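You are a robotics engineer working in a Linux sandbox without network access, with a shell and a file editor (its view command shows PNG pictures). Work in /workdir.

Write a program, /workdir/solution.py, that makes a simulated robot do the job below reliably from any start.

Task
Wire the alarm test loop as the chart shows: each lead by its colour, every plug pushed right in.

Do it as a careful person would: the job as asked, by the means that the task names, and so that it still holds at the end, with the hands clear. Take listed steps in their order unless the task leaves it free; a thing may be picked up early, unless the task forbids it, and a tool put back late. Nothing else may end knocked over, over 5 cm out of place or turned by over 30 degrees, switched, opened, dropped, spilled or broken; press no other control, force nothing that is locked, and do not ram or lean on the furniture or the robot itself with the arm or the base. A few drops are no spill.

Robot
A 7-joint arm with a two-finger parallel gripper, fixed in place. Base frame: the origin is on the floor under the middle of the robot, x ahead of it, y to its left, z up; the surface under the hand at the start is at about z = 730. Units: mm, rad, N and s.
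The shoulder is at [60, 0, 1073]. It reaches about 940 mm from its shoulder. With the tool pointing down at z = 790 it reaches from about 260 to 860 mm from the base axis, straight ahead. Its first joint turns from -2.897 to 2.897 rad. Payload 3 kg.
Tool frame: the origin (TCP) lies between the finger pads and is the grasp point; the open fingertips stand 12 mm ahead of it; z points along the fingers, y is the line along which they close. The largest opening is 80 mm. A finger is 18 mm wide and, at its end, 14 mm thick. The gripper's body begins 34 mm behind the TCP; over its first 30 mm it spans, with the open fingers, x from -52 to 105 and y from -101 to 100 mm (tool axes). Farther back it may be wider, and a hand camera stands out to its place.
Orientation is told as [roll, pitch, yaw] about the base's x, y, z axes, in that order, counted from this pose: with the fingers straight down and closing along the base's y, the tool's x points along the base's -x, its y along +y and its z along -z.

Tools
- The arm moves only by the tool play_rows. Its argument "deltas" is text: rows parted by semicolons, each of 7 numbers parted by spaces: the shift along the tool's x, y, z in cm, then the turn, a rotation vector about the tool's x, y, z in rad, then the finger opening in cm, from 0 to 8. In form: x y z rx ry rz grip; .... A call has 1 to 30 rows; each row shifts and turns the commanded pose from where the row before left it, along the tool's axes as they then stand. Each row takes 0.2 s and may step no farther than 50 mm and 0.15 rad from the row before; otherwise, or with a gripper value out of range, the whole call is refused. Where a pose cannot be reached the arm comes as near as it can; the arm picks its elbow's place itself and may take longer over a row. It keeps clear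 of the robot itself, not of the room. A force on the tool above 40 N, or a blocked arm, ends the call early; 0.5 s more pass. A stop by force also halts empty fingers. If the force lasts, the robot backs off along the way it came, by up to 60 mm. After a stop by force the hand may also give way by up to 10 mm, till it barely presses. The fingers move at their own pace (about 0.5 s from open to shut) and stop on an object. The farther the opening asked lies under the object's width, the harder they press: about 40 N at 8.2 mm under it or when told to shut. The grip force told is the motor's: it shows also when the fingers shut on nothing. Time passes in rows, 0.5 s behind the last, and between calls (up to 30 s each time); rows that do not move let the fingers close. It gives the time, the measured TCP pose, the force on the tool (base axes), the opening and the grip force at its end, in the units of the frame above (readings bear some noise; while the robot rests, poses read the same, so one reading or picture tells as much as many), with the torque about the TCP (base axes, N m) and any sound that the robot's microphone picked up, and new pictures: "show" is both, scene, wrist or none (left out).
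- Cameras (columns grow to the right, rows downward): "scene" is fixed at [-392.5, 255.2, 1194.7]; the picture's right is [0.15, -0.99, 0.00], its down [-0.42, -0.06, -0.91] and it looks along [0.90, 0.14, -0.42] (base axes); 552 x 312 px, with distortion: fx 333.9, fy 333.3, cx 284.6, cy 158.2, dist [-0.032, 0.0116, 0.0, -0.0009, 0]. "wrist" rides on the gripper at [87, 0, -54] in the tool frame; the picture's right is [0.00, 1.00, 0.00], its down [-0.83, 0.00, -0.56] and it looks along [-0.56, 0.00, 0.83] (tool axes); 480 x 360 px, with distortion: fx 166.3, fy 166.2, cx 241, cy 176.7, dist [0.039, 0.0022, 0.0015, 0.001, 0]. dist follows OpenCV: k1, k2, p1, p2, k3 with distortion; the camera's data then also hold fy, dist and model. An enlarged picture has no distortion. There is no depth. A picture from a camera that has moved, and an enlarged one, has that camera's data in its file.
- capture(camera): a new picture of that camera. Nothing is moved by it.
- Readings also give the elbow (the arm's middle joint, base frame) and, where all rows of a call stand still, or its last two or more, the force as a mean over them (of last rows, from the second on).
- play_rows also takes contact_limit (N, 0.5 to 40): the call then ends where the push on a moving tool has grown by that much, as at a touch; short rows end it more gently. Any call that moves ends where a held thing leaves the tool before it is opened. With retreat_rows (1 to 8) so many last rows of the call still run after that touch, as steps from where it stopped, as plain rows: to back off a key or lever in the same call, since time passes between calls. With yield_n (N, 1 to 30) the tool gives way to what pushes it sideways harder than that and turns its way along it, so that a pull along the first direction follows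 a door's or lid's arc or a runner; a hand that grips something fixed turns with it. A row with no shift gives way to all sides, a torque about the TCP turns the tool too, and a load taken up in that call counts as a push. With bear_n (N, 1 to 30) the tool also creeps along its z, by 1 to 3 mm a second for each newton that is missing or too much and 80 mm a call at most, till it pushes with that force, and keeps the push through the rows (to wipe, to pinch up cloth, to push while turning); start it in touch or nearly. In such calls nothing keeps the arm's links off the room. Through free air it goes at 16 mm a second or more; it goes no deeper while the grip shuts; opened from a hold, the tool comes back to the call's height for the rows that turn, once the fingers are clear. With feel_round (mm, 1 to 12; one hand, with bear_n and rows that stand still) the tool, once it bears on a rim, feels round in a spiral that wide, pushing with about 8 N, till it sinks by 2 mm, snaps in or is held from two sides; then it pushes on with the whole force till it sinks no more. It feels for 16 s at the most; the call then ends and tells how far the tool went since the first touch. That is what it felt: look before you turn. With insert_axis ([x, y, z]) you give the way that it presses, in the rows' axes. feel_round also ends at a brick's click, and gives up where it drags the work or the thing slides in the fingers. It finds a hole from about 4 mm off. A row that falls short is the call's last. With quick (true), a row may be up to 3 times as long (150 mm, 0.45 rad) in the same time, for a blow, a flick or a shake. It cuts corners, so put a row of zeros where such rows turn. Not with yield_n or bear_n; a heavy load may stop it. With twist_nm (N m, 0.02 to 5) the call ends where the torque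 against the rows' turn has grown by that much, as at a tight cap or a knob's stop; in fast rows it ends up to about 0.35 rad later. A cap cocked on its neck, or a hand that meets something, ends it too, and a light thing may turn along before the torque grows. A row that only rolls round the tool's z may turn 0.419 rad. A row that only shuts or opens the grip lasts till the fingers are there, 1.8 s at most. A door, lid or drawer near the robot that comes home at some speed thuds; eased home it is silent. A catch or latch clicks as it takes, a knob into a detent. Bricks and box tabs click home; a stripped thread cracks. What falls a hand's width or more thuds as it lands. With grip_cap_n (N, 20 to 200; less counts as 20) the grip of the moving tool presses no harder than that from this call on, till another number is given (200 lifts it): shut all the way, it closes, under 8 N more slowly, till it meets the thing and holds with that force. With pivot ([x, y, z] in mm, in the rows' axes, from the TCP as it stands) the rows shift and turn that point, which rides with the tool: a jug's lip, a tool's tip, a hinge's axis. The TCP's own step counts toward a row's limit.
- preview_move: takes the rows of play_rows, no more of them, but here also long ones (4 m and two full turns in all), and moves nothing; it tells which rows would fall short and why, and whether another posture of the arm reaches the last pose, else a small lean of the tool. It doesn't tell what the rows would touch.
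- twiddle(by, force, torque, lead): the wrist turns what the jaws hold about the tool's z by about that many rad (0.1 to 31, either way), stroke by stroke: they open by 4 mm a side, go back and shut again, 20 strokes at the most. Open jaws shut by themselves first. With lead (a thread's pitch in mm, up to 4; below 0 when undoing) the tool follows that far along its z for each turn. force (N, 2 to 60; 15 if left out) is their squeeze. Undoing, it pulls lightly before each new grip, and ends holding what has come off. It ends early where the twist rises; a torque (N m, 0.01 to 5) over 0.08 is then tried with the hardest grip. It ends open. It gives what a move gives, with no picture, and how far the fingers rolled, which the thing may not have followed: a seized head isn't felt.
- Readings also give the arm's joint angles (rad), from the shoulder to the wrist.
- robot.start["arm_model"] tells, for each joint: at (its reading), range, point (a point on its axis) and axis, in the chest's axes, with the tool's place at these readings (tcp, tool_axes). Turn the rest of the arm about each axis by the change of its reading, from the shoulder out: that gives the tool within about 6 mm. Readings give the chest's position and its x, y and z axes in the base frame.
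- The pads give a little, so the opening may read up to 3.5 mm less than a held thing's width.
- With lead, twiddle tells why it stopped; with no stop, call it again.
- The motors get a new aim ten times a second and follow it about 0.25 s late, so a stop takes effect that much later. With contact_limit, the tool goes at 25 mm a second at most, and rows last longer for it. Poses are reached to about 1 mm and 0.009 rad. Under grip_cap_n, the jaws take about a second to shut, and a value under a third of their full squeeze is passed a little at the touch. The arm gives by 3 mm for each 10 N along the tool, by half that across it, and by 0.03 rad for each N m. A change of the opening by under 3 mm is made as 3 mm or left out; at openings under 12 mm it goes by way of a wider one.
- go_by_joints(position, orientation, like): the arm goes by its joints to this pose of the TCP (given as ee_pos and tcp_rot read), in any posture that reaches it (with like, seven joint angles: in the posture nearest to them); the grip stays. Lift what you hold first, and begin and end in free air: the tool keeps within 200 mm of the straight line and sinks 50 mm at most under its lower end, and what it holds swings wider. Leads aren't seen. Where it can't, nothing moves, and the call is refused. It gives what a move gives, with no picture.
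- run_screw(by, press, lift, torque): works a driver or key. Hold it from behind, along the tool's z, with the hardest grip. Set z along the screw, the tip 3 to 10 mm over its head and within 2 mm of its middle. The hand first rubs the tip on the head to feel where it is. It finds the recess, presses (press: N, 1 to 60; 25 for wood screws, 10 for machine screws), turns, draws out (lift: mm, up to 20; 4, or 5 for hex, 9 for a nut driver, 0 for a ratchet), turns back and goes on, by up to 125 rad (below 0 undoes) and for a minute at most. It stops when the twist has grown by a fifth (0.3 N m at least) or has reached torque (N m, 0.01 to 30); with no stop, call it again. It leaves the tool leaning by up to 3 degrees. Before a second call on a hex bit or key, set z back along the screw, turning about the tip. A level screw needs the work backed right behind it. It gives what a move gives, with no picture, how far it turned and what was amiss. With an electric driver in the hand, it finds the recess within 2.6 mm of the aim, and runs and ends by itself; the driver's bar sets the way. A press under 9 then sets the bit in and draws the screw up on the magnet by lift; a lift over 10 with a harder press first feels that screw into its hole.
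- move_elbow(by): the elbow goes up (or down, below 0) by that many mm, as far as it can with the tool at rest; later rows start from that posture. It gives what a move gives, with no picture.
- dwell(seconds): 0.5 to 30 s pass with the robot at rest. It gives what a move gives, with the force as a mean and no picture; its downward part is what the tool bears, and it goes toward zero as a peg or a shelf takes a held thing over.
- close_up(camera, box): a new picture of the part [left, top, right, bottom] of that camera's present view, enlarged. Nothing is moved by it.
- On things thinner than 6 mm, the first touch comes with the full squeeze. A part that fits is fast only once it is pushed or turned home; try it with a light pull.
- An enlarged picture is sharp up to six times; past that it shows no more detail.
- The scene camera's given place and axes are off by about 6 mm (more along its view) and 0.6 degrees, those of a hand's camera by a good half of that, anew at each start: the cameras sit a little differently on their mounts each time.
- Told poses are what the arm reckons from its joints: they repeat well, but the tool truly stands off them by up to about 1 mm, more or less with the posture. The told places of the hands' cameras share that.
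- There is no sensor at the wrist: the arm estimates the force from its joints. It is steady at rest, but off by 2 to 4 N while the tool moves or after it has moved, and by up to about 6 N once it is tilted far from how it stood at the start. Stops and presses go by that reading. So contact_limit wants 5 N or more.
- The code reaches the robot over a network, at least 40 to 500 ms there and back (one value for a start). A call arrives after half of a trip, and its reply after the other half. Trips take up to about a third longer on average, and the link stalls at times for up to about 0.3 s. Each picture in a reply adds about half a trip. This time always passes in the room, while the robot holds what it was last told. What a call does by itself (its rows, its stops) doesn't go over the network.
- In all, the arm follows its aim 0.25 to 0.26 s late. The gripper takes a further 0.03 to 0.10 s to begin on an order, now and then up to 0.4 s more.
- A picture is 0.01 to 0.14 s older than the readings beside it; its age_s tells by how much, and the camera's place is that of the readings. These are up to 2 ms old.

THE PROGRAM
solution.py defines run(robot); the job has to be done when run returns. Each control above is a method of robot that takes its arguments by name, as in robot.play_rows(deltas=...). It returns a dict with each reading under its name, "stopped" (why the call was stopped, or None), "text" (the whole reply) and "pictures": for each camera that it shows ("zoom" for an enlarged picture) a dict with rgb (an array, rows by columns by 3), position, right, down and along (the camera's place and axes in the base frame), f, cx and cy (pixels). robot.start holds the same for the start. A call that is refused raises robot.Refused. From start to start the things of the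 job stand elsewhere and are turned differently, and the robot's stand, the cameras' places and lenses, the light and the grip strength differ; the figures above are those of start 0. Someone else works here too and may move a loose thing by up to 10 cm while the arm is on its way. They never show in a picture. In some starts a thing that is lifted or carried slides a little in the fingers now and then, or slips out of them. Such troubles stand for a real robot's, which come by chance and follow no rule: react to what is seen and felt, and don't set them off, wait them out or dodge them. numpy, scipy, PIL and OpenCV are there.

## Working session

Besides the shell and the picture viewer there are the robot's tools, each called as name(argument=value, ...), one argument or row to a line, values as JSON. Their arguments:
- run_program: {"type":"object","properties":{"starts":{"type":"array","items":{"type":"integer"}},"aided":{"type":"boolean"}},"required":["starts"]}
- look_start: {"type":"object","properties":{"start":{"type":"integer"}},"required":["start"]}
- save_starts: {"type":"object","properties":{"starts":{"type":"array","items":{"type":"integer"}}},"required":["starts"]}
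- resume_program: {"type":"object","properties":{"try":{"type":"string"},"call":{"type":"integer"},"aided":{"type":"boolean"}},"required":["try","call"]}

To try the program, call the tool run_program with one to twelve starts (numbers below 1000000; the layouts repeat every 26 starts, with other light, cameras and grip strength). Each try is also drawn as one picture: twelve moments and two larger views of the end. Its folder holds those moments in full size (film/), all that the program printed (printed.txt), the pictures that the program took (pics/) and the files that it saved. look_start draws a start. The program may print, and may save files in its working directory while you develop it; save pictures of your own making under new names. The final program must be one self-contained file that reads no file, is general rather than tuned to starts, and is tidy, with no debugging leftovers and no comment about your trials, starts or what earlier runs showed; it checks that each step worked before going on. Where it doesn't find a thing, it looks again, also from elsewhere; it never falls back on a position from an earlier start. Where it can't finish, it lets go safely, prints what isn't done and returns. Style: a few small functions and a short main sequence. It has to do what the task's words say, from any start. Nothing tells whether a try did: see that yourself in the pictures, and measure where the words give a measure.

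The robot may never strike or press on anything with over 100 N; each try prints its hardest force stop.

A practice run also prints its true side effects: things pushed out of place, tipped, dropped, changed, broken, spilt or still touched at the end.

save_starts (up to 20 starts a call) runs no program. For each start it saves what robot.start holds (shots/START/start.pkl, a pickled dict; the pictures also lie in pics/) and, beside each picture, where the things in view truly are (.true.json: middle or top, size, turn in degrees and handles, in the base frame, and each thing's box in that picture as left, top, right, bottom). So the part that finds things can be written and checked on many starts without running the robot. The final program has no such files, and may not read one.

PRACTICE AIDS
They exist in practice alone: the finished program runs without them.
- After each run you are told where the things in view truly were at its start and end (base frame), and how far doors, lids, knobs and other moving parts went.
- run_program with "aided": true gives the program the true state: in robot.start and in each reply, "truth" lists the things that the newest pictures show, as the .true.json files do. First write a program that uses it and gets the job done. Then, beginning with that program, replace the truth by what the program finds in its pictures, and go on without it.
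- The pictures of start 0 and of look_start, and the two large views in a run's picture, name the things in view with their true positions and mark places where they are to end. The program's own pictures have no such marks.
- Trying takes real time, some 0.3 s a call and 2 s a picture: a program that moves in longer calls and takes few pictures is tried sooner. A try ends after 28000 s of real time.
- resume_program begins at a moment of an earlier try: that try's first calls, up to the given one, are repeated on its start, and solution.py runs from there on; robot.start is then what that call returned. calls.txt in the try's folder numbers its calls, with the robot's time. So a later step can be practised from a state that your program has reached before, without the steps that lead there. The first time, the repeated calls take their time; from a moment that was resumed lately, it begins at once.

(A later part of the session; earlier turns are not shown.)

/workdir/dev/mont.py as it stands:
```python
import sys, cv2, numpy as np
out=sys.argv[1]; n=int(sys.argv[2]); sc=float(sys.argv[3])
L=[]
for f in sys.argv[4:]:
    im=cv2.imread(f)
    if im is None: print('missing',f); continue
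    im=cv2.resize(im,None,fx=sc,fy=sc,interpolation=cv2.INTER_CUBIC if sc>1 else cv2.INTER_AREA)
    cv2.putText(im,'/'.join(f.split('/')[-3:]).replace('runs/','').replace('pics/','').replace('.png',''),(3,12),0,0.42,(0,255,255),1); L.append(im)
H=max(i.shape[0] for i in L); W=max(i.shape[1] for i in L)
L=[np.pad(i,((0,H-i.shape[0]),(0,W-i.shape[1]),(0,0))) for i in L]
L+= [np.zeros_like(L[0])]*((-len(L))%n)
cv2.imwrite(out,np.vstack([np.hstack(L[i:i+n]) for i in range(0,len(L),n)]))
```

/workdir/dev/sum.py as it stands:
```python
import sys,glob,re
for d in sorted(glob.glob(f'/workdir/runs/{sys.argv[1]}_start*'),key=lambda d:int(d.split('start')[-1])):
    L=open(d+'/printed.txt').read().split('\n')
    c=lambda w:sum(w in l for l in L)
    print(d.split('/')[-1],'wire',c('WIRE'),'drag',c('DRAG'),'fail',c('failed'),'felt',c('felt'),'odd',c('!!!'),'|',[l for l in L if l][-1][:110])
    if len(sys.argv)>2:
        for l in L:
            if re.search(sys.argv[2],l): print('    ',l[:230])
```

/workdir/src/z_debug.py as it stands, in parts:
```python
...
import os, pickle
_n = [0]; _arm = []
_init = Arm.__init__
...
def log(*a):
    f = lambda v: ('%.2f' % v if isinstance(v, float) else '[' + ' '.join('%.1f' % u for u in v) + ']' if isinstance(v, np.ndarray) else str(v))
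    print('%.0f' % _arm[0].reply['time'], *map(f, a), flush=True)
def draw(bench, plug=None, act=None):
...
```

run_program(
  starts=[0,1,2,3,4,5],
)

```text
start 0: the program ran to its end; ended at 497 s after 313 calls; force stops 0; side effects: none; picture: runs/017_start0/film.png
truly, at the start (base frame, mm): red lead middle [317.0, 433.0, 733.0]; red plug middle [84.0, 392.0, 737.0], turned 100.0 degrees; red plug middle [550.0, 471.0, 737.0], turned 100.0 degrees; yellow lead middle [479.0, 299.0, 733.0]; yellow plug middle [243.0, 290.0, 737.0], turned 92.0 degrees; yellow plug middle [714.0, 310.0, 737.0], turned 92.0 degrees; green lead middle [422.0, 488.0, 733.0]; green plug middle [186.0, 478.0, 737.0], turned 93.0 degrees; green plug middle [658.0, 499.0, 737.0], turned 93.0 degrees; blue lead middle [319.0, 343.0, 733.0]; blue plug middle [83.0, 343.0, 737.0], turned 90.0 degrees; blue plug middle [555.0, 344.0, 737.0], turned 90.0 degrees; orange lead middle [413.0, 411.0, 733.0]; orange plug middle [178.0, 381.0, 737.0], turned 98.0 degrees; orange plug middle [646.0, 443.0, 737.0], turned 98.0 degrees; yellow dust cap middle [-15.0, 370.0, 744.0], turned 0.0 degrees
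truly, at the end (base frame, mm): red lead middle [277.0, 424.0, 743.0]; red plug middle [115.0, 516.0, 761.0], turned 0.0 degrees; red plug middle [439.0, 516.0, 761.0], turned -180.0 degrees; yellow lead middle [208.0, 388.0, 744.0]; yellow plug middle [173.0, 516.0, 761.0], turned 0.0 degrees; yellow plug middle [248.0, 516.0, 761.0], turned 180.0 degrees; green lead middle [416.0, 396.0, 742.0]; green plug middle [306.0, 516.0, 761.0], turned 0.0 degrees; green plug middle [514.0, 516.0, 761.0], turned -180.0 degrees; blue lead middle [616.0, 388.0, 745.0]; blue plug middle [572.0, 516.0, 761.0], turned 0.0 degrees; blue plug middle [647.0, 516.0, 761.0], turned -180.0 degrees; orange lead middle [544.0, 423.0, 748.0]; orange plug middle [381.0, 516.0, 761.0], turned 0.0 degrees; orange plug middle [705.0, 516.0, 761.0], turned 180.0 degrees; blue zone module middle [1015.0, 480.0, 750.0], turned 0.0 degrees
5 3.5]
238 DRAG red [56.5 -132.1 7.0] 4.87 [14.7 -135.0 13.9] [90.0 6.0] [-35.0 0.0 0.0]
248 pressing 3.03 [0.5 0.4 3.7]
257 WIRE red 5 [21.8 -129.3 7.0] 7.51 [17.9 -129.9 18.0] [7.5 10.0 0.0] 26
265 again [-0.8 0.6 -0.0] 1.00
267 down [-0.2 0.1 -0.3] [-1.0 0.5 0.2]
268 gap 12.50
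273 in hand [-1.4 0.0 12.2] 9.35 was [-1.9 0.0 12.2] 10.00 0.98
273 socket [0.2 -0.0 0.7]
277 entered 7.86 [-3.6 -0.6 -1.3]
280 push 6 -1.46 [-6.6 -15.1 0.3] snap None
290 WIRE orange 9 [235.0 -131.0 7.0] 0.00 [229.4 -131.0 15.6] [0.0 20.0 0.0] 26
298 again [-0.3 0.4 0.0] 1.00
301 down [-0.1 -0.2 0.2] [-0.7 0.8 -1.3]
302 gap 12.50
307 in hand [1.7 -0.2 8.8] 21.73 was [-2.2 0.0 10.3] 20.00 0.97
307 socket [0.5 -0.0 0.6]
311 entered 6.45 [-1.3 -2.8 -4.4]
314 push 6 3.24 [-7.5 -21.3 -3.1] snap None
326 WIRE orange 4 [-81.0 -168.0 7.0] -180.00 [-77.1 -168.0 18.0] [-180.0 10.0 0.0] 26
334 again [1.4 -1.1 -0.0] 1.00
336 down [-0.2 0.1 -0.2] [-1.2 -0.3 -1.4]
338 gap 12.50
342 in hand [-3.6 -0.2 12.4] 8.53 was [-2.0 0.0 11.5] 10.00 0.97
342 socket [-0.5 0.0 0.3]
346 entered 7.35 [-0.3 -0.7 -2.1]
349 push 6 -1.65 [-1.7 -13.2 1.5] snap None
360 WIRE blue 8 [135.0 -177.0 7.0] 0.00 [130.2 -177.0 15.1] [0.0 15.0 0.0] 26
366 again [1.3 0.9 -0.0] 1.00
369 down [0.2 -0.2 0.5] [-1.0 -0.8 -0.3]
370 gap 12.50
375 in hand [-1.3 -0.3 8.8] 15.49 was [-2.6 0.0 9.0] 15.00 0.99
375 socket [0.6 -0.0 0.8]
379 entered 7.84 [-2.2 -0.4 -1.4]
382 push 6 0.06 [-6.6 -14.1 -1.1] snap None
392 WIRE blue 7 [-122.6 -191.4 7.0] 175.78 [-118.7 -191.6 14.6] [175.8 10.0 0.0] 26
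400 again [0.1 -1.4 0.0] 1.00
402 down [-0.6 0.3 0.5] [0.3 -1.5 -1.5]
403 gap 12.90
409 in hand [-2.4 -0.1 8.6] 9.52 was [-2.5 0.0 8.6] 10.00 0.99
409 socket [-0.3 0.0 0.0]
413 entered 8.01 [-1.3 0.0 -1.3]
416 push 6 -0.21 [-7.5 -15.8 3.7] snap None
427 WIRE yellow 1 [-156.0 -229.0 7.0] -180.00 [-152.1 -229.0 14.6] [-180.0 10.0 0.0] 26
435 again [-0.9 -1.6 0.0] 1.00
438 down [-0.4 -0.1 -0.1] [-3.0 -0.9 -0.9]
439 gap 12.90
444 in hand [-2.1 -0.2 7.2] 8.63 was [-2.6 0.0 8.2] 10.00 0.98
444 socket [-0.8 0.0 0.4]
448 entered 7.71 [-4.6 -0.3 0.1]
450 push 6 1.09 [-5.4 -20.8 0.8] snap None
461 WIRE yellow 2 [118.0 -218.9 7.0] -8.51 [114.1 -218.3 14.6] [-8.5 10.0 0.0] 26
468 again [1.2 0.2 0.0] 1.00
470 down [0.4 0.6 0.2] [0.6 -0.6 -0.4]
471 gap 12.90
478 in hand [-2.3 -0.2 7.6] 8.30 was [-2.7 0.0 7.6] 10.00 0.98
478 socket [-0.7 0.0 0.6]
482 entered 7.59 [-0.6 -0.5 -1.5]
484 push 6 -1.49 [-0.8 -15.8 -0.7] snap None
seated [0, 1, 2, 3, 4, 5, 6, 7, 8, 9]

start 1: the program ran to its end; ended at 465 s after 287 calls; force stops 0; side effects: none; picture: runs/017_start1/film.png
truly, at the start (base frame, mm): red lead middle [457.0, 486.0, 733.0]; red plug middle [221.0, 488.0, 737.0], turned 92.0 degrees; red plug middle [693.0, 481.0, 737.0], turned 91.0 degrees; yellow lead middle [516.0, 305.0, 733.0]; yellow plug middle [280.0, 294.0, 737.0], turned 93.0 degrees; yellow plug middle [752.0, 318.0, 737.0], turned 93.0 degrees; green lead middle [379.0, 466.0, 733.0]; green plug middle [143.0, 478.0, 737.0], turned 88.0 degrees; green plug middle [614.0, 464.0, 737.0], turned 88.0 degrees; blue lead middle [395.0, 390.0, 733.0]; blue plug middle [159.0, 395.0, 737.0], turned 89.0 degrees; blue plug middle [631.0, 387.0, 737.0], turned 89.0 degrees; orange lead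 middle [517.0, 418.0, 733.0]; orange plug middle [281.0, 429.0, 737.0], turned 87.0 degrees; orange plug middle [753.0, 408.0, 737.0], turned 87.0 degrees; yellow dust cap middle [35.0, 370.0, 744.0], turned 0.0 degrees
truly, at the end (base frame, mm): red lead middle [329.0, 424.0, 744.0]; red plug middle [165.0, 516.0, 761.0], turned 0.0 degrees; red plug middle [489.0, 516.0, 761.0], turned 180.0 degrees; yellow lead middle [260.0, 388.0, 744.0]; yellow plug middle [223.0, 516.0, 761.0], turned 0.0 degrees; yellow plug middle [298.0, 516.0, 761.0], turned 180.0 degrees; green lead middle [465.0, 396.0, 743.0]; green plug middle [356.0, 516.0, 761.0], turned 0.0 degrees; green plug middle [564.0, 515.0, 761.0], turned -180.0 degrees; blue lead middle [654.0, 387.0, 744.0]; blue plug middle [622.0, 516.0, 761.0], turned 0.0 degrees; blue plug middle [697.0, 516.0, 761.0], turned 180.0 degrees; orange lead middle [594.0, 423.0, 750.0]; orange plug middle [431.0, 516.0, 761.0], turned -180.0 degrees; orange plug middle [755.0, 516.0, 761.0], turned 0.0 degrees; blue zone module middle [1065.0, 480.0, 750.0], turned 0.0 degrees
1 [-3.2 -8.1 -1.0] snap None
199 DRAG green [-267.0 -148.9 7.0] 170.58 [-226.0 -155.3 13.9] [135.0 6.0] [35.0 0.0 0.0]
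208 pressing 3.12 [-2.3 0.2 7.3]
219 WIRE green 3 [-232.5 -148.0 7.0] 169.99 [-228.6 -148.7 14.6] [170.0 10.0 0.0] 21
227 again [-0.0 -1.3 0.0] 0.99
229 down [0.0 -0.1 0.2] [-0.3 0.5 1.6]
231 gap 13.00
236 in hand [-3.9 0.7 8.8] 9.88 was [-2.5 0.0 8.3] 10.00 0.98
236 socket [-0.4 0.0 0.3]
240 entered 7.70 [-0.4 1.4 -0.3]
242 push 6 -2.00 [-1.6 -10.7 2.2] snap None
253 WIRE orange 9 [280.0 -129.5 7.0] 8.29 [274.5 -130.3 15.6] [8.3 20.0 -18.0] 26
260 again [0.5 -0.3 0.0] 1.00
263 down [0.0 0.2 -0.2] [-1.4 -0.2 2.9]
264 gap 13.00
269 in hand [-1.3 0.4 9.7] 19.17 was [-2.3 0.0 9.9] 20.00 0.91
269 socket None
273 entered 8.02 [-2.4 0.7 1.9]
276 push 6 -0.32 [-4.7 -11.2 2.0] snap None
287 WIRE orange 4 [-66.6 -182.8 7.0] 176.03 [-62.7 -183.1 18.0] [176.0 10.0 0.0] 26
295 again [0.7 -1.8 -0.0] 1.00
298 down [0.1 -0.0 0.0] [0.7 0.3 1.0]
299 gap 12.70
304 in hand [-2.7 0.5 12.8] 7.97 was [-2.0 0.0 11.5] 10.00 0.99
304 socket [-0.4 0.0 0.4]
308 entered 7.37 [0.5 0.1 -0.2]
311 push 6 -1.87 [-0.6 -7.5 2.3] snap None
322 WIRE blue 8 [158.6 -154.5 7.0] 18.48 [154.0 -156.1 15.1] [18.5 15.0 0.0] 26
328 again [1.7 -0.2 -0.0] 1.00
331 down [0.4 -0.2 -0.0] [-1.1 0.7 2.8]
332 gap 13.00
336 in hand [1.2 0.3 5.6] 17.35 was [-2.6 0.0 9.0] 15.00 1.00
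336 socket [-0.2 0.0 0.4]
341 entered 6.27 [-0.9 -1.7 1.4]
344 push 6 3.03 [-7.3 -21.1 4.4] snap None
355 WIRE blue 7 [-123.8 -181.7 7.0] 172.88 [-119.9 -182.2 14.6] [172.9 10.0 0.0] 26
362 again [0.8 -1.6 0.0] 1.00
365 down [0.4 -0.2 0.5] [-0.7 0.9 2.6]
366 gap 12.70
372 in hand [1.5 0.4 7.2] 6.91 was [-2.5 0.0 8.7] 10.00 0.95
372 socket [-0.4 0.0 1.0]
377 entered 7.13 [-0.3 -1.0 4.3]
380 push 6 2.47 [-7.3 -17.6 6.3] snap None
390 WIRE yellow 1 [-170.0 -224.0 7.0] -180.00 [-166.1 -224.0 14.6] [-180.0 10.0 0.0] 26
398 again [0.5 -1.6 0.1] 1.00
401 down [0.1 -0.2 0.4] [-0.6 -0.4 1.9]
402 gap 13.00
407 in hand [0.2 0.5 6.6] 9.15 was [-2.5 0.0 8.6] 10.00 0.97
407 socket [-0.4 0.0 0.5]
412 entered 7.43 [-1.2 0.5 1.9]
414 push 6 1.57 [-4.8 -18.0 6.0] snap None
426 WIRE yellow 2 [117.0 -218.8 7.0] -7.99 [113.1 -218.2 14.6] [-8.0 10.0 0.0] 26
433 again [2.2 -0.7 0.0] 1.00
436 down [-0.4 0.3 -0.1] [0.5 0.7 2.9]
438 gap 12.90
444 in hand [2.2 0.5 5.8] 10.01 was [-2.5 0.0 8.3] 10.00 0.95
444 socket [0.3 -0.0 -0.1]
448 entered 7.07 [-1.5 -3.3 2.0]
451 push 6 0.23 [-1.6 -18.0 5.5] snap None
seated [0, 1, 2, 3, 4, 5, 6, 7, 8, 9]

start 2: the program ran to its end; ended at 590 s after 363 calls; force stops 0; side effects: none; picture: runs/017_start2/film.png
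truly, at the start (base frame, mm): red lead middle [489.0, 495.0, 733.0]; red plug middle [253.0, 500.0, 737.0], turned 88.0 degrees; red plug middle [725.0, 487.0, 737.0], turned 88.0 degrees; yellow lead middle [480.0, 301.0, 733.0]; yellow plug middle [244.0, 296.0, 737.0], turned 92.0 degrees; yellow plug middle [716.0, 308.0, 737.0], turned 92.0 degrees; green lead middle [500.0, 387.0, 733.0]; green plug middle [264.0, 377.0, 737.0], turned 93.0 degrees; green plug middle [736.0, 399.0, 737.0], turned 93.0 degrees; blue lead middle [268.0, 453.0, 733.0]; blue plug middle [34.0, 427.0, 737.0], turned 96.0 degrees; blue plug middle [503.0, 475.0, 737.0], turned 93.0 degrees; orange lead middle [403.0, 453.0, 733.0]; orange plug middle [168.0, 431.0, 737.0], turned 96.0 degrees; orange plug middle [638.0, 479.0, 737.0], turned 96.0 degrees
truly, at the end (base frame, mm): red lead middle [279.0, 424.0, 745.0]; red plug middle [115.0, 516.0, 761.0], turned 0.0 degrees; red plug middle [439.0, 516.0, 761.0], turned 179.0 degrees; yellow lead middle [209.0, 388.0, 744.0]; yellow plug middle [173.0, 516.0, 761.0], turned 0.0 degrees; yellow plug middle [248.0, 516.0, 761.0], turned -180.0 degrees; green lead middle [411.0, 396.0, 744.0]; green plug middle [306.0, 516.0, 761.0], turned 0.0 degrees; green plug middle [514.0, 516.0, 761.0], turned -180.0 degrees; blue lead middle [579.0, 394.0, 742.0]; blue plug middle [572.0, 516.0, 761.0], turned 0.0 degrees; blue plug middle [647.0, 516.0, 761.0], turned 180.0 degrees; orange lead middle [544.0, 424.0, 745.0]; orange plug middle [381.0, 516.0, 761.0], turned 0.0 degrees; orange plug middle [705.0, 515.0, 761.0], turned -180.0 degrees; blue zone module middle [1015.0, 480.0, 750.0], turned 0.0 degrees
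[0.1 -2.7 6.0]
327 WIRE red 5 [4.8 -134.2 7.0] 59.45 [2.8 -137.6 18.0] [59.5 10.0 0.0] 26
335 again [-0.5 0.1 0.0] 0.99
338 down [0.5 -0.1 0.1] [0.3 -1.4 1.8]
339 gap 12.10
343 in hand [-2.0 -0.1 11.8] 9.65 was [-1.9 0.0 11.7] 10.00 0.99
343 socket [-0.3 0.0 0.3]
347 entered 7.83 [0.0 -1.5 -1.5]
350 push 6 -2.03 [-3.1 -12.7 0.8] snap None
360 DRAG orange [248.6 -34.0 7.0] 29.19 [207.2 -57.6 13.9] [90.0 6.0] [-95.5 -95.5 0.0]
371 pressing 3.43 [-1.3 -1.7 5.9]
384 WIRE orange 9 [157.6 -117.3 7.0] 68.14 [155.8 -121.8 18.5] [68.1 15.0 -8.0] 26
390 again [-0.2 0.1 -0.0] 1.00
392 down [-0.6 -0.1 -0.2] [-0.3 -0.9 1.6]
394 gap 12.40
398 in hand [-3.0 0.9 13.0] 15.10 was [-1.7 0.0 12.3] 15.00 0.98
398 socket [-1.1 0.0 0.5]
402 entered 7.88 [-1.3 -1.7 0.0]
405 push 6 -1.48 [-3.5 -11.8 -0.4] snap None
415 WIRE orange 4 [-82.1 -100.6 7.0] 165.23 [-76.1 -102.2 19.3] [165.2 25.0 0.0] 26
423 again [0.2 -1.2 0.0] 0.98
426 down [0.3 0.1 0.4] [-0.1 -1.5 0.7]
427 gap 12.10
432 in hand [-1.2 0.1 14.0] 23.74 was [-0.2 0.0 14.2] 25.00 0.72
432 socket None
436 entered 8.29 [-0.8 -2.4 -1.5]
439 push 6 -1.79 [-3.7 -13.2 1.7] snap None
451 WIRE green 3 [-118.7 -170.8 7.0] 139.89 [-115.7 -173.3 14.6] [139.9 10.0 0.0] 26
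459 again [0.4 -1.0 -0.0] 0.99
461 down [0.7 0.2 0.1] [-0.2 -1.2 1.6]
463 gap 12.70
467 in hand [-4.2 0.4 9.1] 9.04 was [-2.6 0.0 8.2] 10.00 0.98
467 socket [-0.9 0.0 0.1]
472 entered 7.50 [0.1 -4.3 0.6]
474 push 6 -1.50 [-0.8 -12.5 0.7] snap None
486 WIRE green 6 [251.5 -168.6 7.0] 18.23 [247.7 -169.9 14.6] [18.2 10.0 0.0] 26
493 again [0.8 0.1 -0.0] 0.99
495 down [0.5 0.4 -0.2] [0.1 -1.4 1.7]
497 gap 12.70
501 in hand [-2.6 0.0 8.7] 9.05 was [-2.6 0.0 8.0] 10.00 0.98
501 socket [-0.3 0.0 0.4]
505 entered 7.55 [-1.5 -2.5 -1.7]
508 push 6 -2.15 [-2.9 -13.7 -1.1] snap None
519 WIRE yellow 1 [-154.2 -226.9 7.0] 166.56 [-150.4 -227.8 14.6] [166.6 10.0 0.0] 26
526 again [-1.1 -0.6 0.0] 1.00
529 down [-0.1 -0.1 0.3] [1.1 -1.2 1.9]
530 gap 12.70
535 in hand [-2.1 -0.3 7.5] 9.29 was [-2.5 0.0 8.4] 10.00 0.97
535 socket [-0.4 0.0 0.4]
539 entered 7.59 [0.7 -2.4 0.3]
542 push 6 1.01 [-1.7 -23.1 4.6] snap None
553 WIRE yellow 2 [116.9 -223.4 7.0] -7.26 [112.9 -222.9 18.0] [-7.3 10.0 0.0] 26
560 again [2.0 -0.2 -0.0] 1.00
563 down [0.3 0.1 0.2] [-0.1 -0.4 0.6]
564 gap 12.70
570 in hand [-1.3 -0.1 11.5] 8.76 was [-1.9 0.0 11.7] 10.00 0.98
570 socket [-0.3 0.0 0.4]
574 entered 7.09 [-2.7 -2.6 -0.2]
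577 push 6 -1.09 [-4.1 -16.0 2.0] snap None
seated [0, 1, 2, 3, 4, 5, 6, 7, 8, 9]

start 3: the program ran to its end; ended at 1036 s after 537 calls; force stops 15, the hardest at 47 N; side effects: none; picture: runs/017_start3/film.png
truly, at the start (base frame, mm): red lead middle [359.0, 435.0, 733.0]; red plug middle [125.0, 469.0, 737.0], turned 82.0 degrees; red plug middle [592.0, 399.0, 737.0], turned 81.0 degrees; yellow lead middle [391.0, 340.0, 733.0]; yellow plug middle [160.0, 382.0, 737.0], turned 85.0 degrees; yellow plug middle [621.0, 296.0, 737.0], turned 82.0 degrees; green lead middle [518.0, 350.0, 733.0]; green plug middle [283.0, 378.0, 737.0], turned 83.0 degrees; green plug middle [752.0, 324.0, 737.0], turned 85.0 degrees; blue lead middle [406.0, 368.0, 735.0]; blue plug middle [179.0, 339.0, 737.0], turned 85.0 degrees; blue plug middle [597.0, 490.0, 737.0], turned 137.0 degrees; orange lead middle [444.0, 469.0, 733.0]; orange plug middle [210.0, 505.0, 737.0], turned 82.0 degrees; orange plug middle [677.0, 436.0, 737.0], turned 82.0 degrees
truly, at the end (base frame, mm): red lead middle [344.0, 439.0, 744.0]; red plug middle [165.0, 516.0, 761.0], turned 1.0 degrees; red plug middle [489.0, 516.0, 761.0], turned -179.0 degrees; yellow lead middle [259.0, 388.0, 744.0]; yellow plug middle [223.0, 516.0, 761.0], turned 0.0 degrees; yellow plug middle [298.0, 516.0, 761.0], turned -180.0 degrees; green lead middle [466.0, 397.0, 746.0]; green plug middle [356.0, 516.0, 761.0], turned 0.0 degrees; green plug middle [564.0, 516.0, 761.0], turned -180.0 degrees; blue lead middle [581.0, 451.0, 749.0]; blue plug middle [622.0, 516.0, 761.0], turned 180.0 degrees; blue plug middle [697.0, 516.0, 761.0], turned 0.0 degrees; orange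 lead middle [581.0, 438.0, 741.0]; orange plug middle [431.0, 515.0, 761.0], turned 0.0 degrees; orange plug middle [755.0, 514.0, 761.0], turned 180.0 degrees; blue zone module middle [1065.0, 480.0, 750.0], turned 0.0 degrees
n row 5: the force on the tool passed its limit at 40 N (the readings are from after the stop); the commanded pose is now the measured one'} [626.4 484.9 761.9] [-0.4 -2.9 0.6]
860 felt -10.94 [-0.6 -8.3 2.2] None None
862 in hand [22.5 0.1 2.9] -17.55 was [21.5 0.3 2.5] -11.67 0.84
862 socket None
863 !!! {'stopped': 'stopped in row 3: the force on the tool passed its limit at 47 N (the readings are from after the stop); the commanded pose is now the measured one'} [627.9 480.2 762.9] [-1.0 -1.0 2.6]
866 !!! {'stopped': 'stopped in row 9: the force on the tool passed its limit at 46 N (the readings are from after the stop); the commanded pose is now the measured one'} [628.9 481.5 758.8] [-1.9 -2.0 -0.1]
866 entered -16.31 [-1.9 -2.0 -0.1]
867 !!! {'stopped': 'stopped in row 5: the force on the tool passed its limit at 45 N (the readings are from after the stop); the commanded pose is now the measured one'} [628.7 481.2 757.4] [-2.3 -1.6 -0.9]
884 felt -16.09 [-1.0 -8.3 2.5] None None
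886 failed None
902 DRAG blue [158.7 -125.6 7.0] 72.10 [121.4 -146.5 13.9] [90.0 6.0] [13.4 -32.3 0.0]
912 pressing 3.03 [-2.3 -2.5 7.3]
923 WIRE blue 7 [156.3 -150.8 7.0] 55.51 [154.0 -154.1 14.6] [55.5 10.0 0.0] 26
929 again [0.0 0.1 0.1] 1.00
932 down [-0.3 0.4 0.5] [-0.8 -1.4 1.2]
933 gap 12.80
937 in hand [7.5 0.4 4.5] 3.65 was [-2.5 0.0 8.6] 10.00 0.91
937 socket [-0.5 0.0 0.5]
941 entered -3.90 [-4.1 -26.0 1.6]
948 !!! {'stopped': 'stopped in row 2: it sank and bears again, or is held from two sides; the commanded pose is now the measured one'} [622.7 496.9 770.2] [-1.2 -7.8 0.3]
948 felt 14.61 [-1.2 -7.8 0.3] stopped in row 2: it sank and bears again, or is held from two sides; the commanded pose is now the measured one None
951 push 6 2.99 [-9.3 -25.0 6.3] snap None
962 WIRE yellow 1 [-257.4 -183.5 7.0] -153.13 [-253.9 -181.7 14.6] [-153.1 10.0 0.0] 26
970 again [0.8 -1.1 -0.0] 1.00
972 down [-0.2 0.1 -0.1] [-0.8 -0.8 1.1]
974 gap 12.80
980 in hand [-1.3 0.5 7.8] 8.45 was [-2.5 0.0 8.3] 10.00 0.98
980 socket [-0.7 0.0 -0.2]
984 entered 7.49 [1.2 -2.3 0.6]
987 push 6 0.51 [-2.0 -21.2 6.3] snap None
998 WIRE yellow 2 [117.1 -222.5 7.0] -6.65 [113.2 -222.0 14.6] [-6.6 10.0 0.0] 26
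1005 again [1.8 -0.5 -0.0] 1.00
1008 down [0.2 -0.1 -0.1] [-1.0 -1.6 0.8]
1009 gap 12.90
1015 in hand [1.9 0.5 6.1] 9.81 was [-2.6 0.0 8.0] 10.00 0.96
1015 socket [-0.4 0.0 0.3]
1020 entered 6.79 [0.4 -4.1 0.5]
1023 push 6 2.71 [-1.9 -26.0 6.5] snap None
seated [0, 1, 2, 3, 4, 5, 6, 7, 8, 9]

start 4: the program ran to its end; ended at 770 s after 468 calls; force stops 6, the hardest at 54 N; side effects: none; picture: runs/017_start4/film.png
truly, at the start (base frame, mm): red lead middle [409.0, 401.0, 733.0]; red plug middle [173.0, 389.0, 737.0], turned 93.0 degrees; red plug middle [645.0, 411.0, 737.0], turned 93.0 degrees; yellow lead middle [551.0, 290.0, 733.0]; yellow plug middle [315.0, 299.0, 737.0], turned 87.0 degrees; yellow plug middle [787.0, 284.0, 737.0], turned 88.0 degrees; green lead middle [526.0, 362.0, 733.0]; green plug middle [290.0, 358.0, 737.0], turned 91.0 degrees; green plug middle [762.0, 368.0, 737.0], turned 91.0 degrees; blue lead middle [448.0, 301.0, 733.0]; blue plug middle [213.0, 278.0, 737.0], turned 96.0 degrees; blue plug middle [683.0, 326.0, 737.0], turned 96.0 degrees; orange lead middle [443.0, 474.0, 733.0]; orange plug middle [207.0, 469.0, 737.0], turned 91.0 degrees; orange plug middle [679.0, 481.0, 737.0], turned 91.0 degrees
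truly, at the end (base frame, mm): red lead middle [327.0, 424.0, 743.0]; red plug middle [489.0, 516.0, 761.0], turned -180.0 degrees; yellow lead middle [363.0, 461.0, 762.0]; yellow plug middle [299.0, 516.0, 761.0], turned 3.0 degrees; yellow plug middle [286.0, 465.0, 741.0], turned -62.0 degrees; green lead middle [462.0, 396.0, 743.0]; green plug middle [356.0, 516.0, 761.0], turned 0.0 degrees; green plug middle [564.0, 515.0, 761.0], turned -180.0 degrees; blue lead middle [564.0, 473.0, 763.0]; blue plug middle [622.0, 515.0, 761.0], turned -2.0 degrees; blue plug middle [697.0, 515.0, 761.0], turned 178.0 degrees; orange lead middle [594.0, 425.0, 744.0]; orange plug middle [431.0, 516.0, 761.0], turned 0.0 degrees; orange plug middle [755.0, 516.0, 761.0], turned 180.0 degrees; blue zone module middle [1065.0, 480.0, 750.0], turned 0.0 degrees; brown fuse middle [1065.0, 400.0, 740.0], turned 0.0 degrees
AG yellow [-201.7 -137.7 7.0] 132.06 [-162.6 -150.3 13.9] [90.0 6.0] [-13.4 -32.3 0.0]
629 pressing 3.83 [0.8 -0.2 1.7]
639 WIRE yellow 1 [-199.0 -157.8 7.0] 143.09 [-195.8 -160.2 14.6] [143.1 10.0 0.0] 26
647 again [-3.0 0.5 -0.0] 0.95
650 down [0.0 0.2 -0.4] [-1.6 -0.5 -0.8]
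651 gap 12.60
655 in hand [0.1 0.2 5.4] 18.34 was [-2.6 0.0 8.1] 10.00 0.99
655 socket [0.6 -0.0 0.4]
659 entered -0.26 [6.1 -23.6 1.6]
675 felt 0.44 [2.8 -8.6 0.1] None None
676 in hand [2.7 -0.3 3.7] 12.05 was [0.1 0.2 5.4] 18.34 0.98
676 socket None
681 entered 7.49 [3.9 -8.1 4.6]
683 push 6 0.71 [0.6 -24.3 4.3] None None
684 push 9 -0.09 [0.1 -30.9 6.1] None None
687 in hand [16.4 -0.1 -2.2] 12.27 was [2.7 -0.3 3.7] 12.05 0.96
687 socket [0.2 -0.0 0.5]
691 entered 5.94 [3.8 -12.4 3.3]
693 !!! {'stopped': 'stopped in row 7: the force on the tool passed its limit at 40 N (the readings are from after the stop); the commanded pose is now the measured one'} [224.4 509.0 762.3] [-4.8 -2.0 -1.6]
693 push 6 14.46 [-4.8 -2.0 -1.6] None stopped in row 7: the force on the tool passed its limit at 40 N (the readings are from after the stop); the commanded pose is now the measured one
695 failed None
711 DRAG yellow [-170.0 -208.7 7.0] -70.49 [-166.0 -173.7 13.9] [90.0 6.0] [24.7 24.7 0.0]
722 pressing 3.03 [-3.0 -1.8 9.0]
723 !!! {'stopped': 'stopped in row 4: the force on the tool passed its limit at 40 N (the readings are from after the stop); the commanded pose is now the measured one'} [314.1 367.2 743.1] [-0.8 -0.3 -1.1]
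732 WIRE yellow 1 [-171.5 -206.3 7.0] -77.68 [-173.5 -208.0 14.6] [-41.7 10.0 0.0] 40
741 again [-0.3 0.4 -0.0] 1.00
744 down [0.3 0.3 0.5] [0.0 0.9 -0.3]
745 gap 12.80
750 !!! {'stopped': 'stopped in row 16: the force on the tool passed its limit at 44 N (the readings are from after the stop); the commanded pose is now the measured one'} [272.1 385.5 823.2] [10.0 3.8 -2.2]
750 failed stopped in row 16: the force on the tool passed its limit at 44 N (the readings are from after the stop); the commanded pose is now the measured one
761 !!! {'stopped': 'stopped in row 6: the force on the tool passed its limit at 54 N (the readings are from after the stop); the commanded pose is now the measured one'} [295.3 396.5 877.9] [12.8 5.0 -1.8]
763 !!! {'stopped': 'the force on the tool passed its limit at 46 N (the readings are from after the stop); the commanded pose is now the measured one', 'heard': 'thud'} [280.0 418.3 904.2] [0.0 0.3 -1.0]
seated [0, 2, 3, 4, 5, 6, 7, 8, 9]

start 5: the program ran to its end; ended at 416 s after 288 calls; force stops 0; side effects: none; picture: runs/017_start5/film.png
truly, at the start (base frame, mm): red lead middle [315.0, 516.0, 733.0]; red plug middle [79.0, 516.0, 737.0], turned 89.0 degrees; red plug middle [551.0, 513.0, 737.0], turned 90.0 degrees; yellow lead middle [499.0, 344.0, 733.0]; yellow plug middle [263.0, 351.0, 737.0], turned 89.0 degrees; yellow plug middle [735.0, 340.0, 737.0], turned 89.0 degrees; green lead middle [465.0, 396.0, 733.0]; green plug middle [229.0, 397.0, 737.0], turned 90.0 degrees; green plug middle [701.0, 397.0, 737.0], turned 90.0 degrees; blue lead middle [355.0, 433.0, 733.0]; blue plug middle [119.0, 434.0, 737.0], turned 90.0 degrees; blue plug middle [591.0, 434.0, 737.0], turned 90.0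 degrees; orange lead middle [432.0, 540.0, 733.0]; orange plug middle [198.0, 559.0, 737.0], turned 80.0 degrees; orange plug middle [668.0, 548.0, 737.0], turned 93.0 degrees
truly, at the end (base frame, mm): red lead middle [276.0, 473.0, 742.0]; red plug middle [115.0, 566.0, 761.0], turned 0.0 degrees; red plug middle [439.0, 566.0, 761.0], turned -180.0 degrees; yellow lead middle [209.0, 438.0, 745.0]; yellow plug middle [173.0, 566.0, 761.0], turned 0.0 degrees; yellow plug middle [248.0, 566.0, 761.0], turned 180.0 degrees; green lead middle [411.0, 445.0, 744.0]; green plug middle [306.0, 565.0, 761.0], turned 0.0 degrees; green plug middle [514.0, 566.0, 761.0], turned -180.0 degrees; blue lead middle [606.0, 437.0, 744.0]; blue plug middle [572.0, 566.0, 761.0], turned 0.0 degrees; blue plug middle [647.0, 566.0, 761.0], turned 180.0 degrees; orange lead middle [536.0, 474.0, 744.0]; orange plug middle [381.0, 566.0, 761.0], turned 0.0 degrees; orange plug middle [705.0, 565.0, 761.0], turned 179.0 degrees; blue zone module middle [1015.0, 530.0, 750.0], turned 0.0 degrees
cket [-0.3 0.0 0.8]
184 entered 7.58 [0.0 -1.0 0.1]
186 push 6 0.12 [-1.7 -17.6 2.9] snap None
196 WIRE red 5 [79.0 -99.8 7.0] 15.78 [73.0 -101.5 19.3] [15.8 25.0 0.0] 26
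202 again [0.2 0.6 0.0] 1.00
205 down [-0.3 0.2 0.3] [-0.5 -0.2 0.8]
206 gap 12.20
210 in hand [-2.3 0.7 14.3] 23.36 was [-0.3 0.0 14.1] 25.00 0.99
210 socket None
214 entered 7.99 [-3.8 -3.6 1.1]
217 push 6 -2.49 [-4.3 -11.6 0.7] snap None
228 WIRE blue 8 [158.9 -138.3 7.0] 6.72 [154.1 -138.9 18.5] [6.7 15.0 0.0] 26
233 again [1.2 0.4 -0.0] 1.00
235 down [-0.2 -0.1 0.1] [-0.5 -0.1 0.9]
237 gap 12.00
241 in hand [-1.6 0.6 12.4] 13.87 was [-1.6 0.0 12.5] 15.00 0.99
241 socket [-0.9 0.0 0.5]
245 entered 7.67 [0.7 -1.0 1.0]
248 push 6 -1.77 [-2.9 -13.1 0.7] snap None
258 WIRE blue 7 [-138.0 -158.6 7.0] 176.87 [-133.2 -158.9 18.5] [176.9 15.0 0.0] 40
264 again [0.7 -1.3 -0.0] 1.00
267 down [-0.0 0.1 0.3] [-0.3 0.0 -1.2]
268 gap 12.30
274 in hand [-1.9 0.7 13.2] 13.64 was [-1.5 0.0 13.1] 15.00 0.99
274 socket [-1.0 0.0 0.4]
278 entered 8.19 [-0.8 -1.4 -0.2]
280 push 6 -1.09 [-4.7 -12.2 -0.4] snap None
290 WIRE green 3 [-167.3 -176.5 7.0] -176.22 [-163.4 -176.3 14.6] [-176.2 10.0 0.0] 26
296 again [0.2 -1.2 -0.0] 0.99
299 down [0.1 0.1 -0.2] [0.2 0.3 0.0]
300 gap 12.50
305 in hand [-4.1 0.5 8.8] 7.54 was [-2.6 0.0 8.0] 10.00 0.98
305 socket [-0.4 0.0 0.7]
308 entered 7.80 [-2.9 -0.7 -0.7]
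311 push 6 -2.40 [-2.7 -10.0 0.7] snap None
321 WIRE green 6 [263.0 -180.3 7.0] 3.25 [259.1 -180.5 18.0] [3.2 10.0 0.0] 26
327 again [1.8 0.5 0.0] 0.98
329 down [0.1 0.0 -0.2] [-0.7 0.1 0.8]
330 gap 12.50
335 in hand [-3.6 1.0 13.1] 7.68 was [-2.0 0.0 11.4] 10.00 0.98
335 socket [-0.8 0.0 0.6]
339 entered 7.64 [-2.7 -2.6 -0.1]
341 push 6 -1.54 [-4.5 -10.6 -0.7] None None
342 push 9 -3.44 [-5.9 -15.8 0.5] snap None
352 WIRE yellow 1 [-139.5 -219.0 7.0] -180.00 [-135.6 -219.0 14.6] [-180.0 10.0 0.0] 26
358 again [2.2 -1.5 -0.0] 1.00
361 down [-0.1 -0.4 -0.5] [-0.7 -0.3 0.3]
362 gap 12.50
367 in hand [-1.7 0.4 7.0] 8.28 was [-2.7 0.0 7.7] 10.00 0.97
367 socket [-0.5 0.0 0.2]
371 entered 7.08 [-0.7 -0.5 -0.1]
374 push 6 0.22 [-3.7 -18.2 4.9] snap None
383 WIRE yellow 2 [113.7 -226.7 7.0] -8.22 [109.8 -226.1 14.6] [-8.2 10.0 0.0] 26
390 again [2.4 0.4 -0.0] 1.00
392 down [-0.4 0.0 -0.1] [0.0 0.9 0.5]
393 gap 12.50
399 in hand [-3.3 0.4 8.8] 8.02 was [-2.5 0.0 8.3] 10.00 0.98
399 socket [-0.4 0.0 0.6]
403 entered 7.73 [-1.3 -0.9 -0.8]
406 push 6 -1.73 [-1.1 -15.5 3.0] snap None
seated [0, 1, 2, 3, 4, 5, 6, 7, 8, 9]
```

```bash
cd /workdir && sed -i "s/    print('%.0f' % _arm\[0\].reply\['time'\], \*map(f, a), flush=True)/    print('%.0f' % _arm[0].reply['time'], *map(f, a), file=_f, flush=True)/; s/^_n = \[0\]; _arm = \[\]/_n = [0]; _arm = []; _f = open('log.txt', 'w')/" src/z_debug.py && python3 - <<'E'
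p='/workdir/dev/sum.py'; s=open(p).read()
s=s.replace("L=open(d+'/printed.txt').read().split('\\n')","L=((open(d+'/log.txt').read() if glob.glob(d+'/log.txt') else '')+open(d+'/printed.txt').read()).replace('the force on the tool passed its limit','F').replace('(the readings are from after the stop); the commanded pose is now the measured one','').split('\\n')")
open(p,'w').write(s)
E
python3 dev/sum.py 017; python3 dev/sum.py 017 'WIRE|DRAG|fail' | awk '/start3/,/start5/' | cut -c1-110; python3 dev/mont.py dev/m.png 3 0.72 runs/017_start4/b*.png
```

```text
017_start0 wire 10 drag 5 fail 0 felt 0 odd 0 | seated [0, 1, 2, 3, 4, 5, 6, 7, 8, 9]
017_start1 wire 10 drag 3 fail 0 felt 0 odd 0 | seated [0, 1, 2, 3, 4, 5, 6, 7, 8, 9]
017_start2 wire 11 drag 6 fail 1 felt 0 odd 0 | seated [0, 1, 2, 3, 4, 5, 6, 7, 8, 9]
017_start3 wire 15 drag 9 fail 5 felt 13 odd 30 | seated [0, 1, 2, 3, 4, 5, 6, 7, 8, 9]
017_start4 wire 12 drag 11 fail 3 felt 4 odd 8 | seated [0, 2, 3, 4, 5, 6, 7, 8, 9]
017_start5 wire 10 drag 3 fail 0 felt 0 odd 0 | seated [0, 1, 2, 3, 4, 5, 6, 7, 8, 9]
017_start3 wire 15 drag 9 fail 5 felt 13 odd 30 | seated [0, 1, 2, 3, 4, 5, 6, 7, 8, 9]
     50 DRAG orange [207.1 -82.0 7.0] -8.58 [165.5 -76.0 13.9] [90.0 6.0] [-0.0 -55.0 0.0]
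     72 WIRE red 5 [120.5 -122.9 7.0] -14.42 [116.6 -121.9 18.0] [-14.4 10.0 0.0] 26
     109 DRAG red [-326.8 -52.4 7.0] 164.41 [-281.2 -66.6 13.9] [90.0 6.0] [51.7 -124.7 0.0]
     130 DRAG red [-284.1 -172.1 7.0] 174.27 [-242.3 -175.6 13.9] [90.0 6.0] [24.7 24.7 0.0]
     152 WIRE red 0 [-266.2 -153.2 7.0] 169.33 [-262.3 -153.9 14.6] [169.3 10.0 0.0] 26
     189 WIRE orange 9 [213.3 -126.7 7.0] -23.57 [208.2 -124.5 15.6] [-23.6 20.0 -18.0] 26
     230 WIRE orange 4 [-66.4 -69.6 7.0] 154.30 [-68.5 -71.1 14.6] [118.3 10.0 0.0] 40
     265 DRAG blue [136.8 -36.3 7.0] 16.03 [96.3 -47.2 13.9] [105.0 6.0] [-44.0 -106.2 0.0]
     287 WIRE green 3 [-162.0 -181.7 7.0] -176.95 [-158.1 -181.5 18.0] [-176.9 10.0 0.0] 26
     323 WIRE green 6 [260.7 -194.4 7.0] -2.72 [256.8 -194.2 14.6] [-2.7 10.0 0.0] 26
     359 WIRE blue 8 [105.1 -135.6 7.0] -25.45 [100.8 -133.5 18.5] [-25.4 15.0 0.0] 26
     394 failed None
     410 DRAG blue [260.5 -124.4 7.0] 47.01 [224.1 -151.5 13.9] [90.0 6.0] [24.7 -24.7 0.0]
     429 WIRE blue 8 [286.2 -149.9 7.0] 42.05 [282.6 -153.1 15.1] [42.0 15.0 0.0] 26
     481 failed None
     497 DRAG blue [244.0 -122.5 7.0] 89.53 [232.8 -165.6 13.9] [90.0 6.0] [38.9 -38.9 0.0]
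     517 WIRE blue 8 [298.7 -165.4 7.0] 66.92 [296.8 -169.8 15.1] [66.9 15.0 0.0] 26
     551 WIRE blue 7 [-107.7 -148.0 7.0] -145.42 [-104.5 -145.8 18.0] [-145.4 10.0 0.0] 26
     644 failed None
     660 DRAG blue [156.5 -126.7 7.0] 53.82 [116.0 -143.7 13.9] [90.0 6.0] [13.4 -32.3 0.0]
     680 WIRE blue 7 [144.5 -147.0 7.0] 53.85 [142.1 -150.2 14.6] [53.8 10.0 0.0] 26
     761 failed None
     778 DRAG blue [153.9 -130.2 7.0] 64.64 [118.2 -151.2 13.9] [90.0 6.0] [24.7 -24.7 0.0]
     798 WIRE blue 7 [146.9 -147.1 7.0] 65.05 [145.3 -150.7 14.6] [65.1 10.0 0.0] 26
     886 failed None
     902 DRAG blue [158.7 -125.6 7.0] 72.10 [121.4 -146.5 13.9] [90.0 6.0] [13.4 -32.3 0.0]
     923 WIRE blue 7 [156.3 -150.8 7.0] 55.51 [154.0 -154.1 14.6] [55.5 10.0 0.0] 26
     962 WIRE yellow 1 [-257.4 -183.5 7.0] -153.13 [-253.9 -181.7 14.6] [-153.1 10.0 0.0] 26
     998 WIRE yellow 2 [117.1 -222.5 7.0] -6.65 [113.2 -222.0 14.6] [-6.6 10.0 0.0] 26
017_start4 wire 12 drag 11 fail 3 felt 4 odd 8 | seated [0, 2, 3, 4, 5, 6, 7, 8, 9]
     49 DRAG orange [208.3 -38.2 7.0] 3.35 [166.4 -40.0 13.9] [90.0 6.0] [-95.5 -95.5 0.0]
     70 WIRE red 0 [-278.5 -130.1 7.0] -175.23 [-274.5 -129.7 14.6] [-175.2 10.0 0.0] 26
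     103 DRAG red [81.2 -148.9 7.0] 3.72 [39.2 -149.3 13.9] [90.0 6.0] [-24.7 -24.7 0.0]
     123 WIRE red 5 [56.5 -167.2 7.0] 5.09 [52.5 -167.5 18.0] [5.1 10.0 0.0] 26
     155 WIRE orange 9 [85.0 -132.8 7.0] -10.82 [79.6 -131.8 15.6] [-10.8 20.0 -18.0] 26
     188 WIRE orange 4 [-73.3 -141.1 7.0] 167.85 [-69.4 -142.0 18.0] [167.9 10.0 0.0] 26
     221 WIRE green 3 [-140.3 -155.8 7.0] 148.65 [-136.9 -157.8 14.6] [148.6 10.0 0.0] 26
     253 WIRE green 6 [268.1 -155.1 7.0] 6.80 [264.2 -155.6 14.6] [6.8 10.0 0.0] 26
     286 WIRE blue 8 [213.4 -195.1 7.0] 5.48 [208.6 -195.6 15.1] [5.5 15.0 0.0] 26
     318 DRAG blue [-123.4 -235.2 7.0] -166.46 [-88.1 -225.4 13.9] [30.0 6.0] [53.0 53.0 0.0]
     336 DRAG blue [-75.1 -171.9 7.0] 161.86 [-35.6 -185.7 13.9] [75.0 6.0] [-13.4 -32.3 0.0]
     354 DRAG blue [-89.2 -210.3 7.0] 172.44 [-42.1 -217.1 13.9] [120.0 6.0] [38.9 38.9 0.0]
     374 DRAG blue [-76.6 -199.9 7.0] 176.01 [-34.8 -203.2 13.9] [90.0 6.0] [32.3 -13.4 0.0]
     393 DRAG blue [-45.0 -216.0 7.0] -180.00 [-3.2 -217.9 13.9] [90.0 6.0] [35.0 0.0 0.0]
     413 DRAG blue [-12.0 -218.5 7.0] 173.37 [29.5 -224.2 13.9] [90.0 6.0] [53.0 53.0 0.0]
     432 WIRE blue 7 [17.9 -201.3 7.0] 160.94 [21.6 -202.6 18.0] [160.9 10.0 0.0] 40
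     465 WIRE yellow 2 [-11.4 -180.8 7.0] 165.63 [-7.6 -181.8 18.0] [165.6 10.0 0.0] 26
     497 WIRE yellow 1 [214.9 -209.3 7.0] -15.95 [211.1 -208.3 18.0] [-16.0 10.0 0.0] 26
     582 failed None
     598 DRAG yellow [-197.7 -101.3 7.0] 119.48 [-168.8 -124.4 13.9] [135.0 6.0] [-21.0 -50.8 0.0]
     619 DRAG yellow [-201.7 -137.7 7.0] 132.06 [-162.6 -150.3 13.9] [90.0 6.0] [-13.4 -32.3 0.0]
     639 WIRE yellow 1 [-199.0 -157.8 7.0] 143.09 [-195.8 -160.2 14.6] [143.1 10.0 0.0] 26
     695 failed None
     711 DRAG yellow [-170.0 -208.7 7.0] -70.49 [-166.0 -173.7 13.9] [90.0 6.0] [24.7 24.7 0.0]
     732 WIRE yellow 1 [-171.5 -206.3 7.0] -77.68 [-173.5 -208.0 14.6] [-41.7 10.0 0.0] 40
     750 failed stopped in row 16: F at 44 N 
017_start5 wire 10 drag 3 fail 0 felt 0 odd 0 | seated [0, 1, 2, 3, 4, 5, 6, 7, 8, 9]
```

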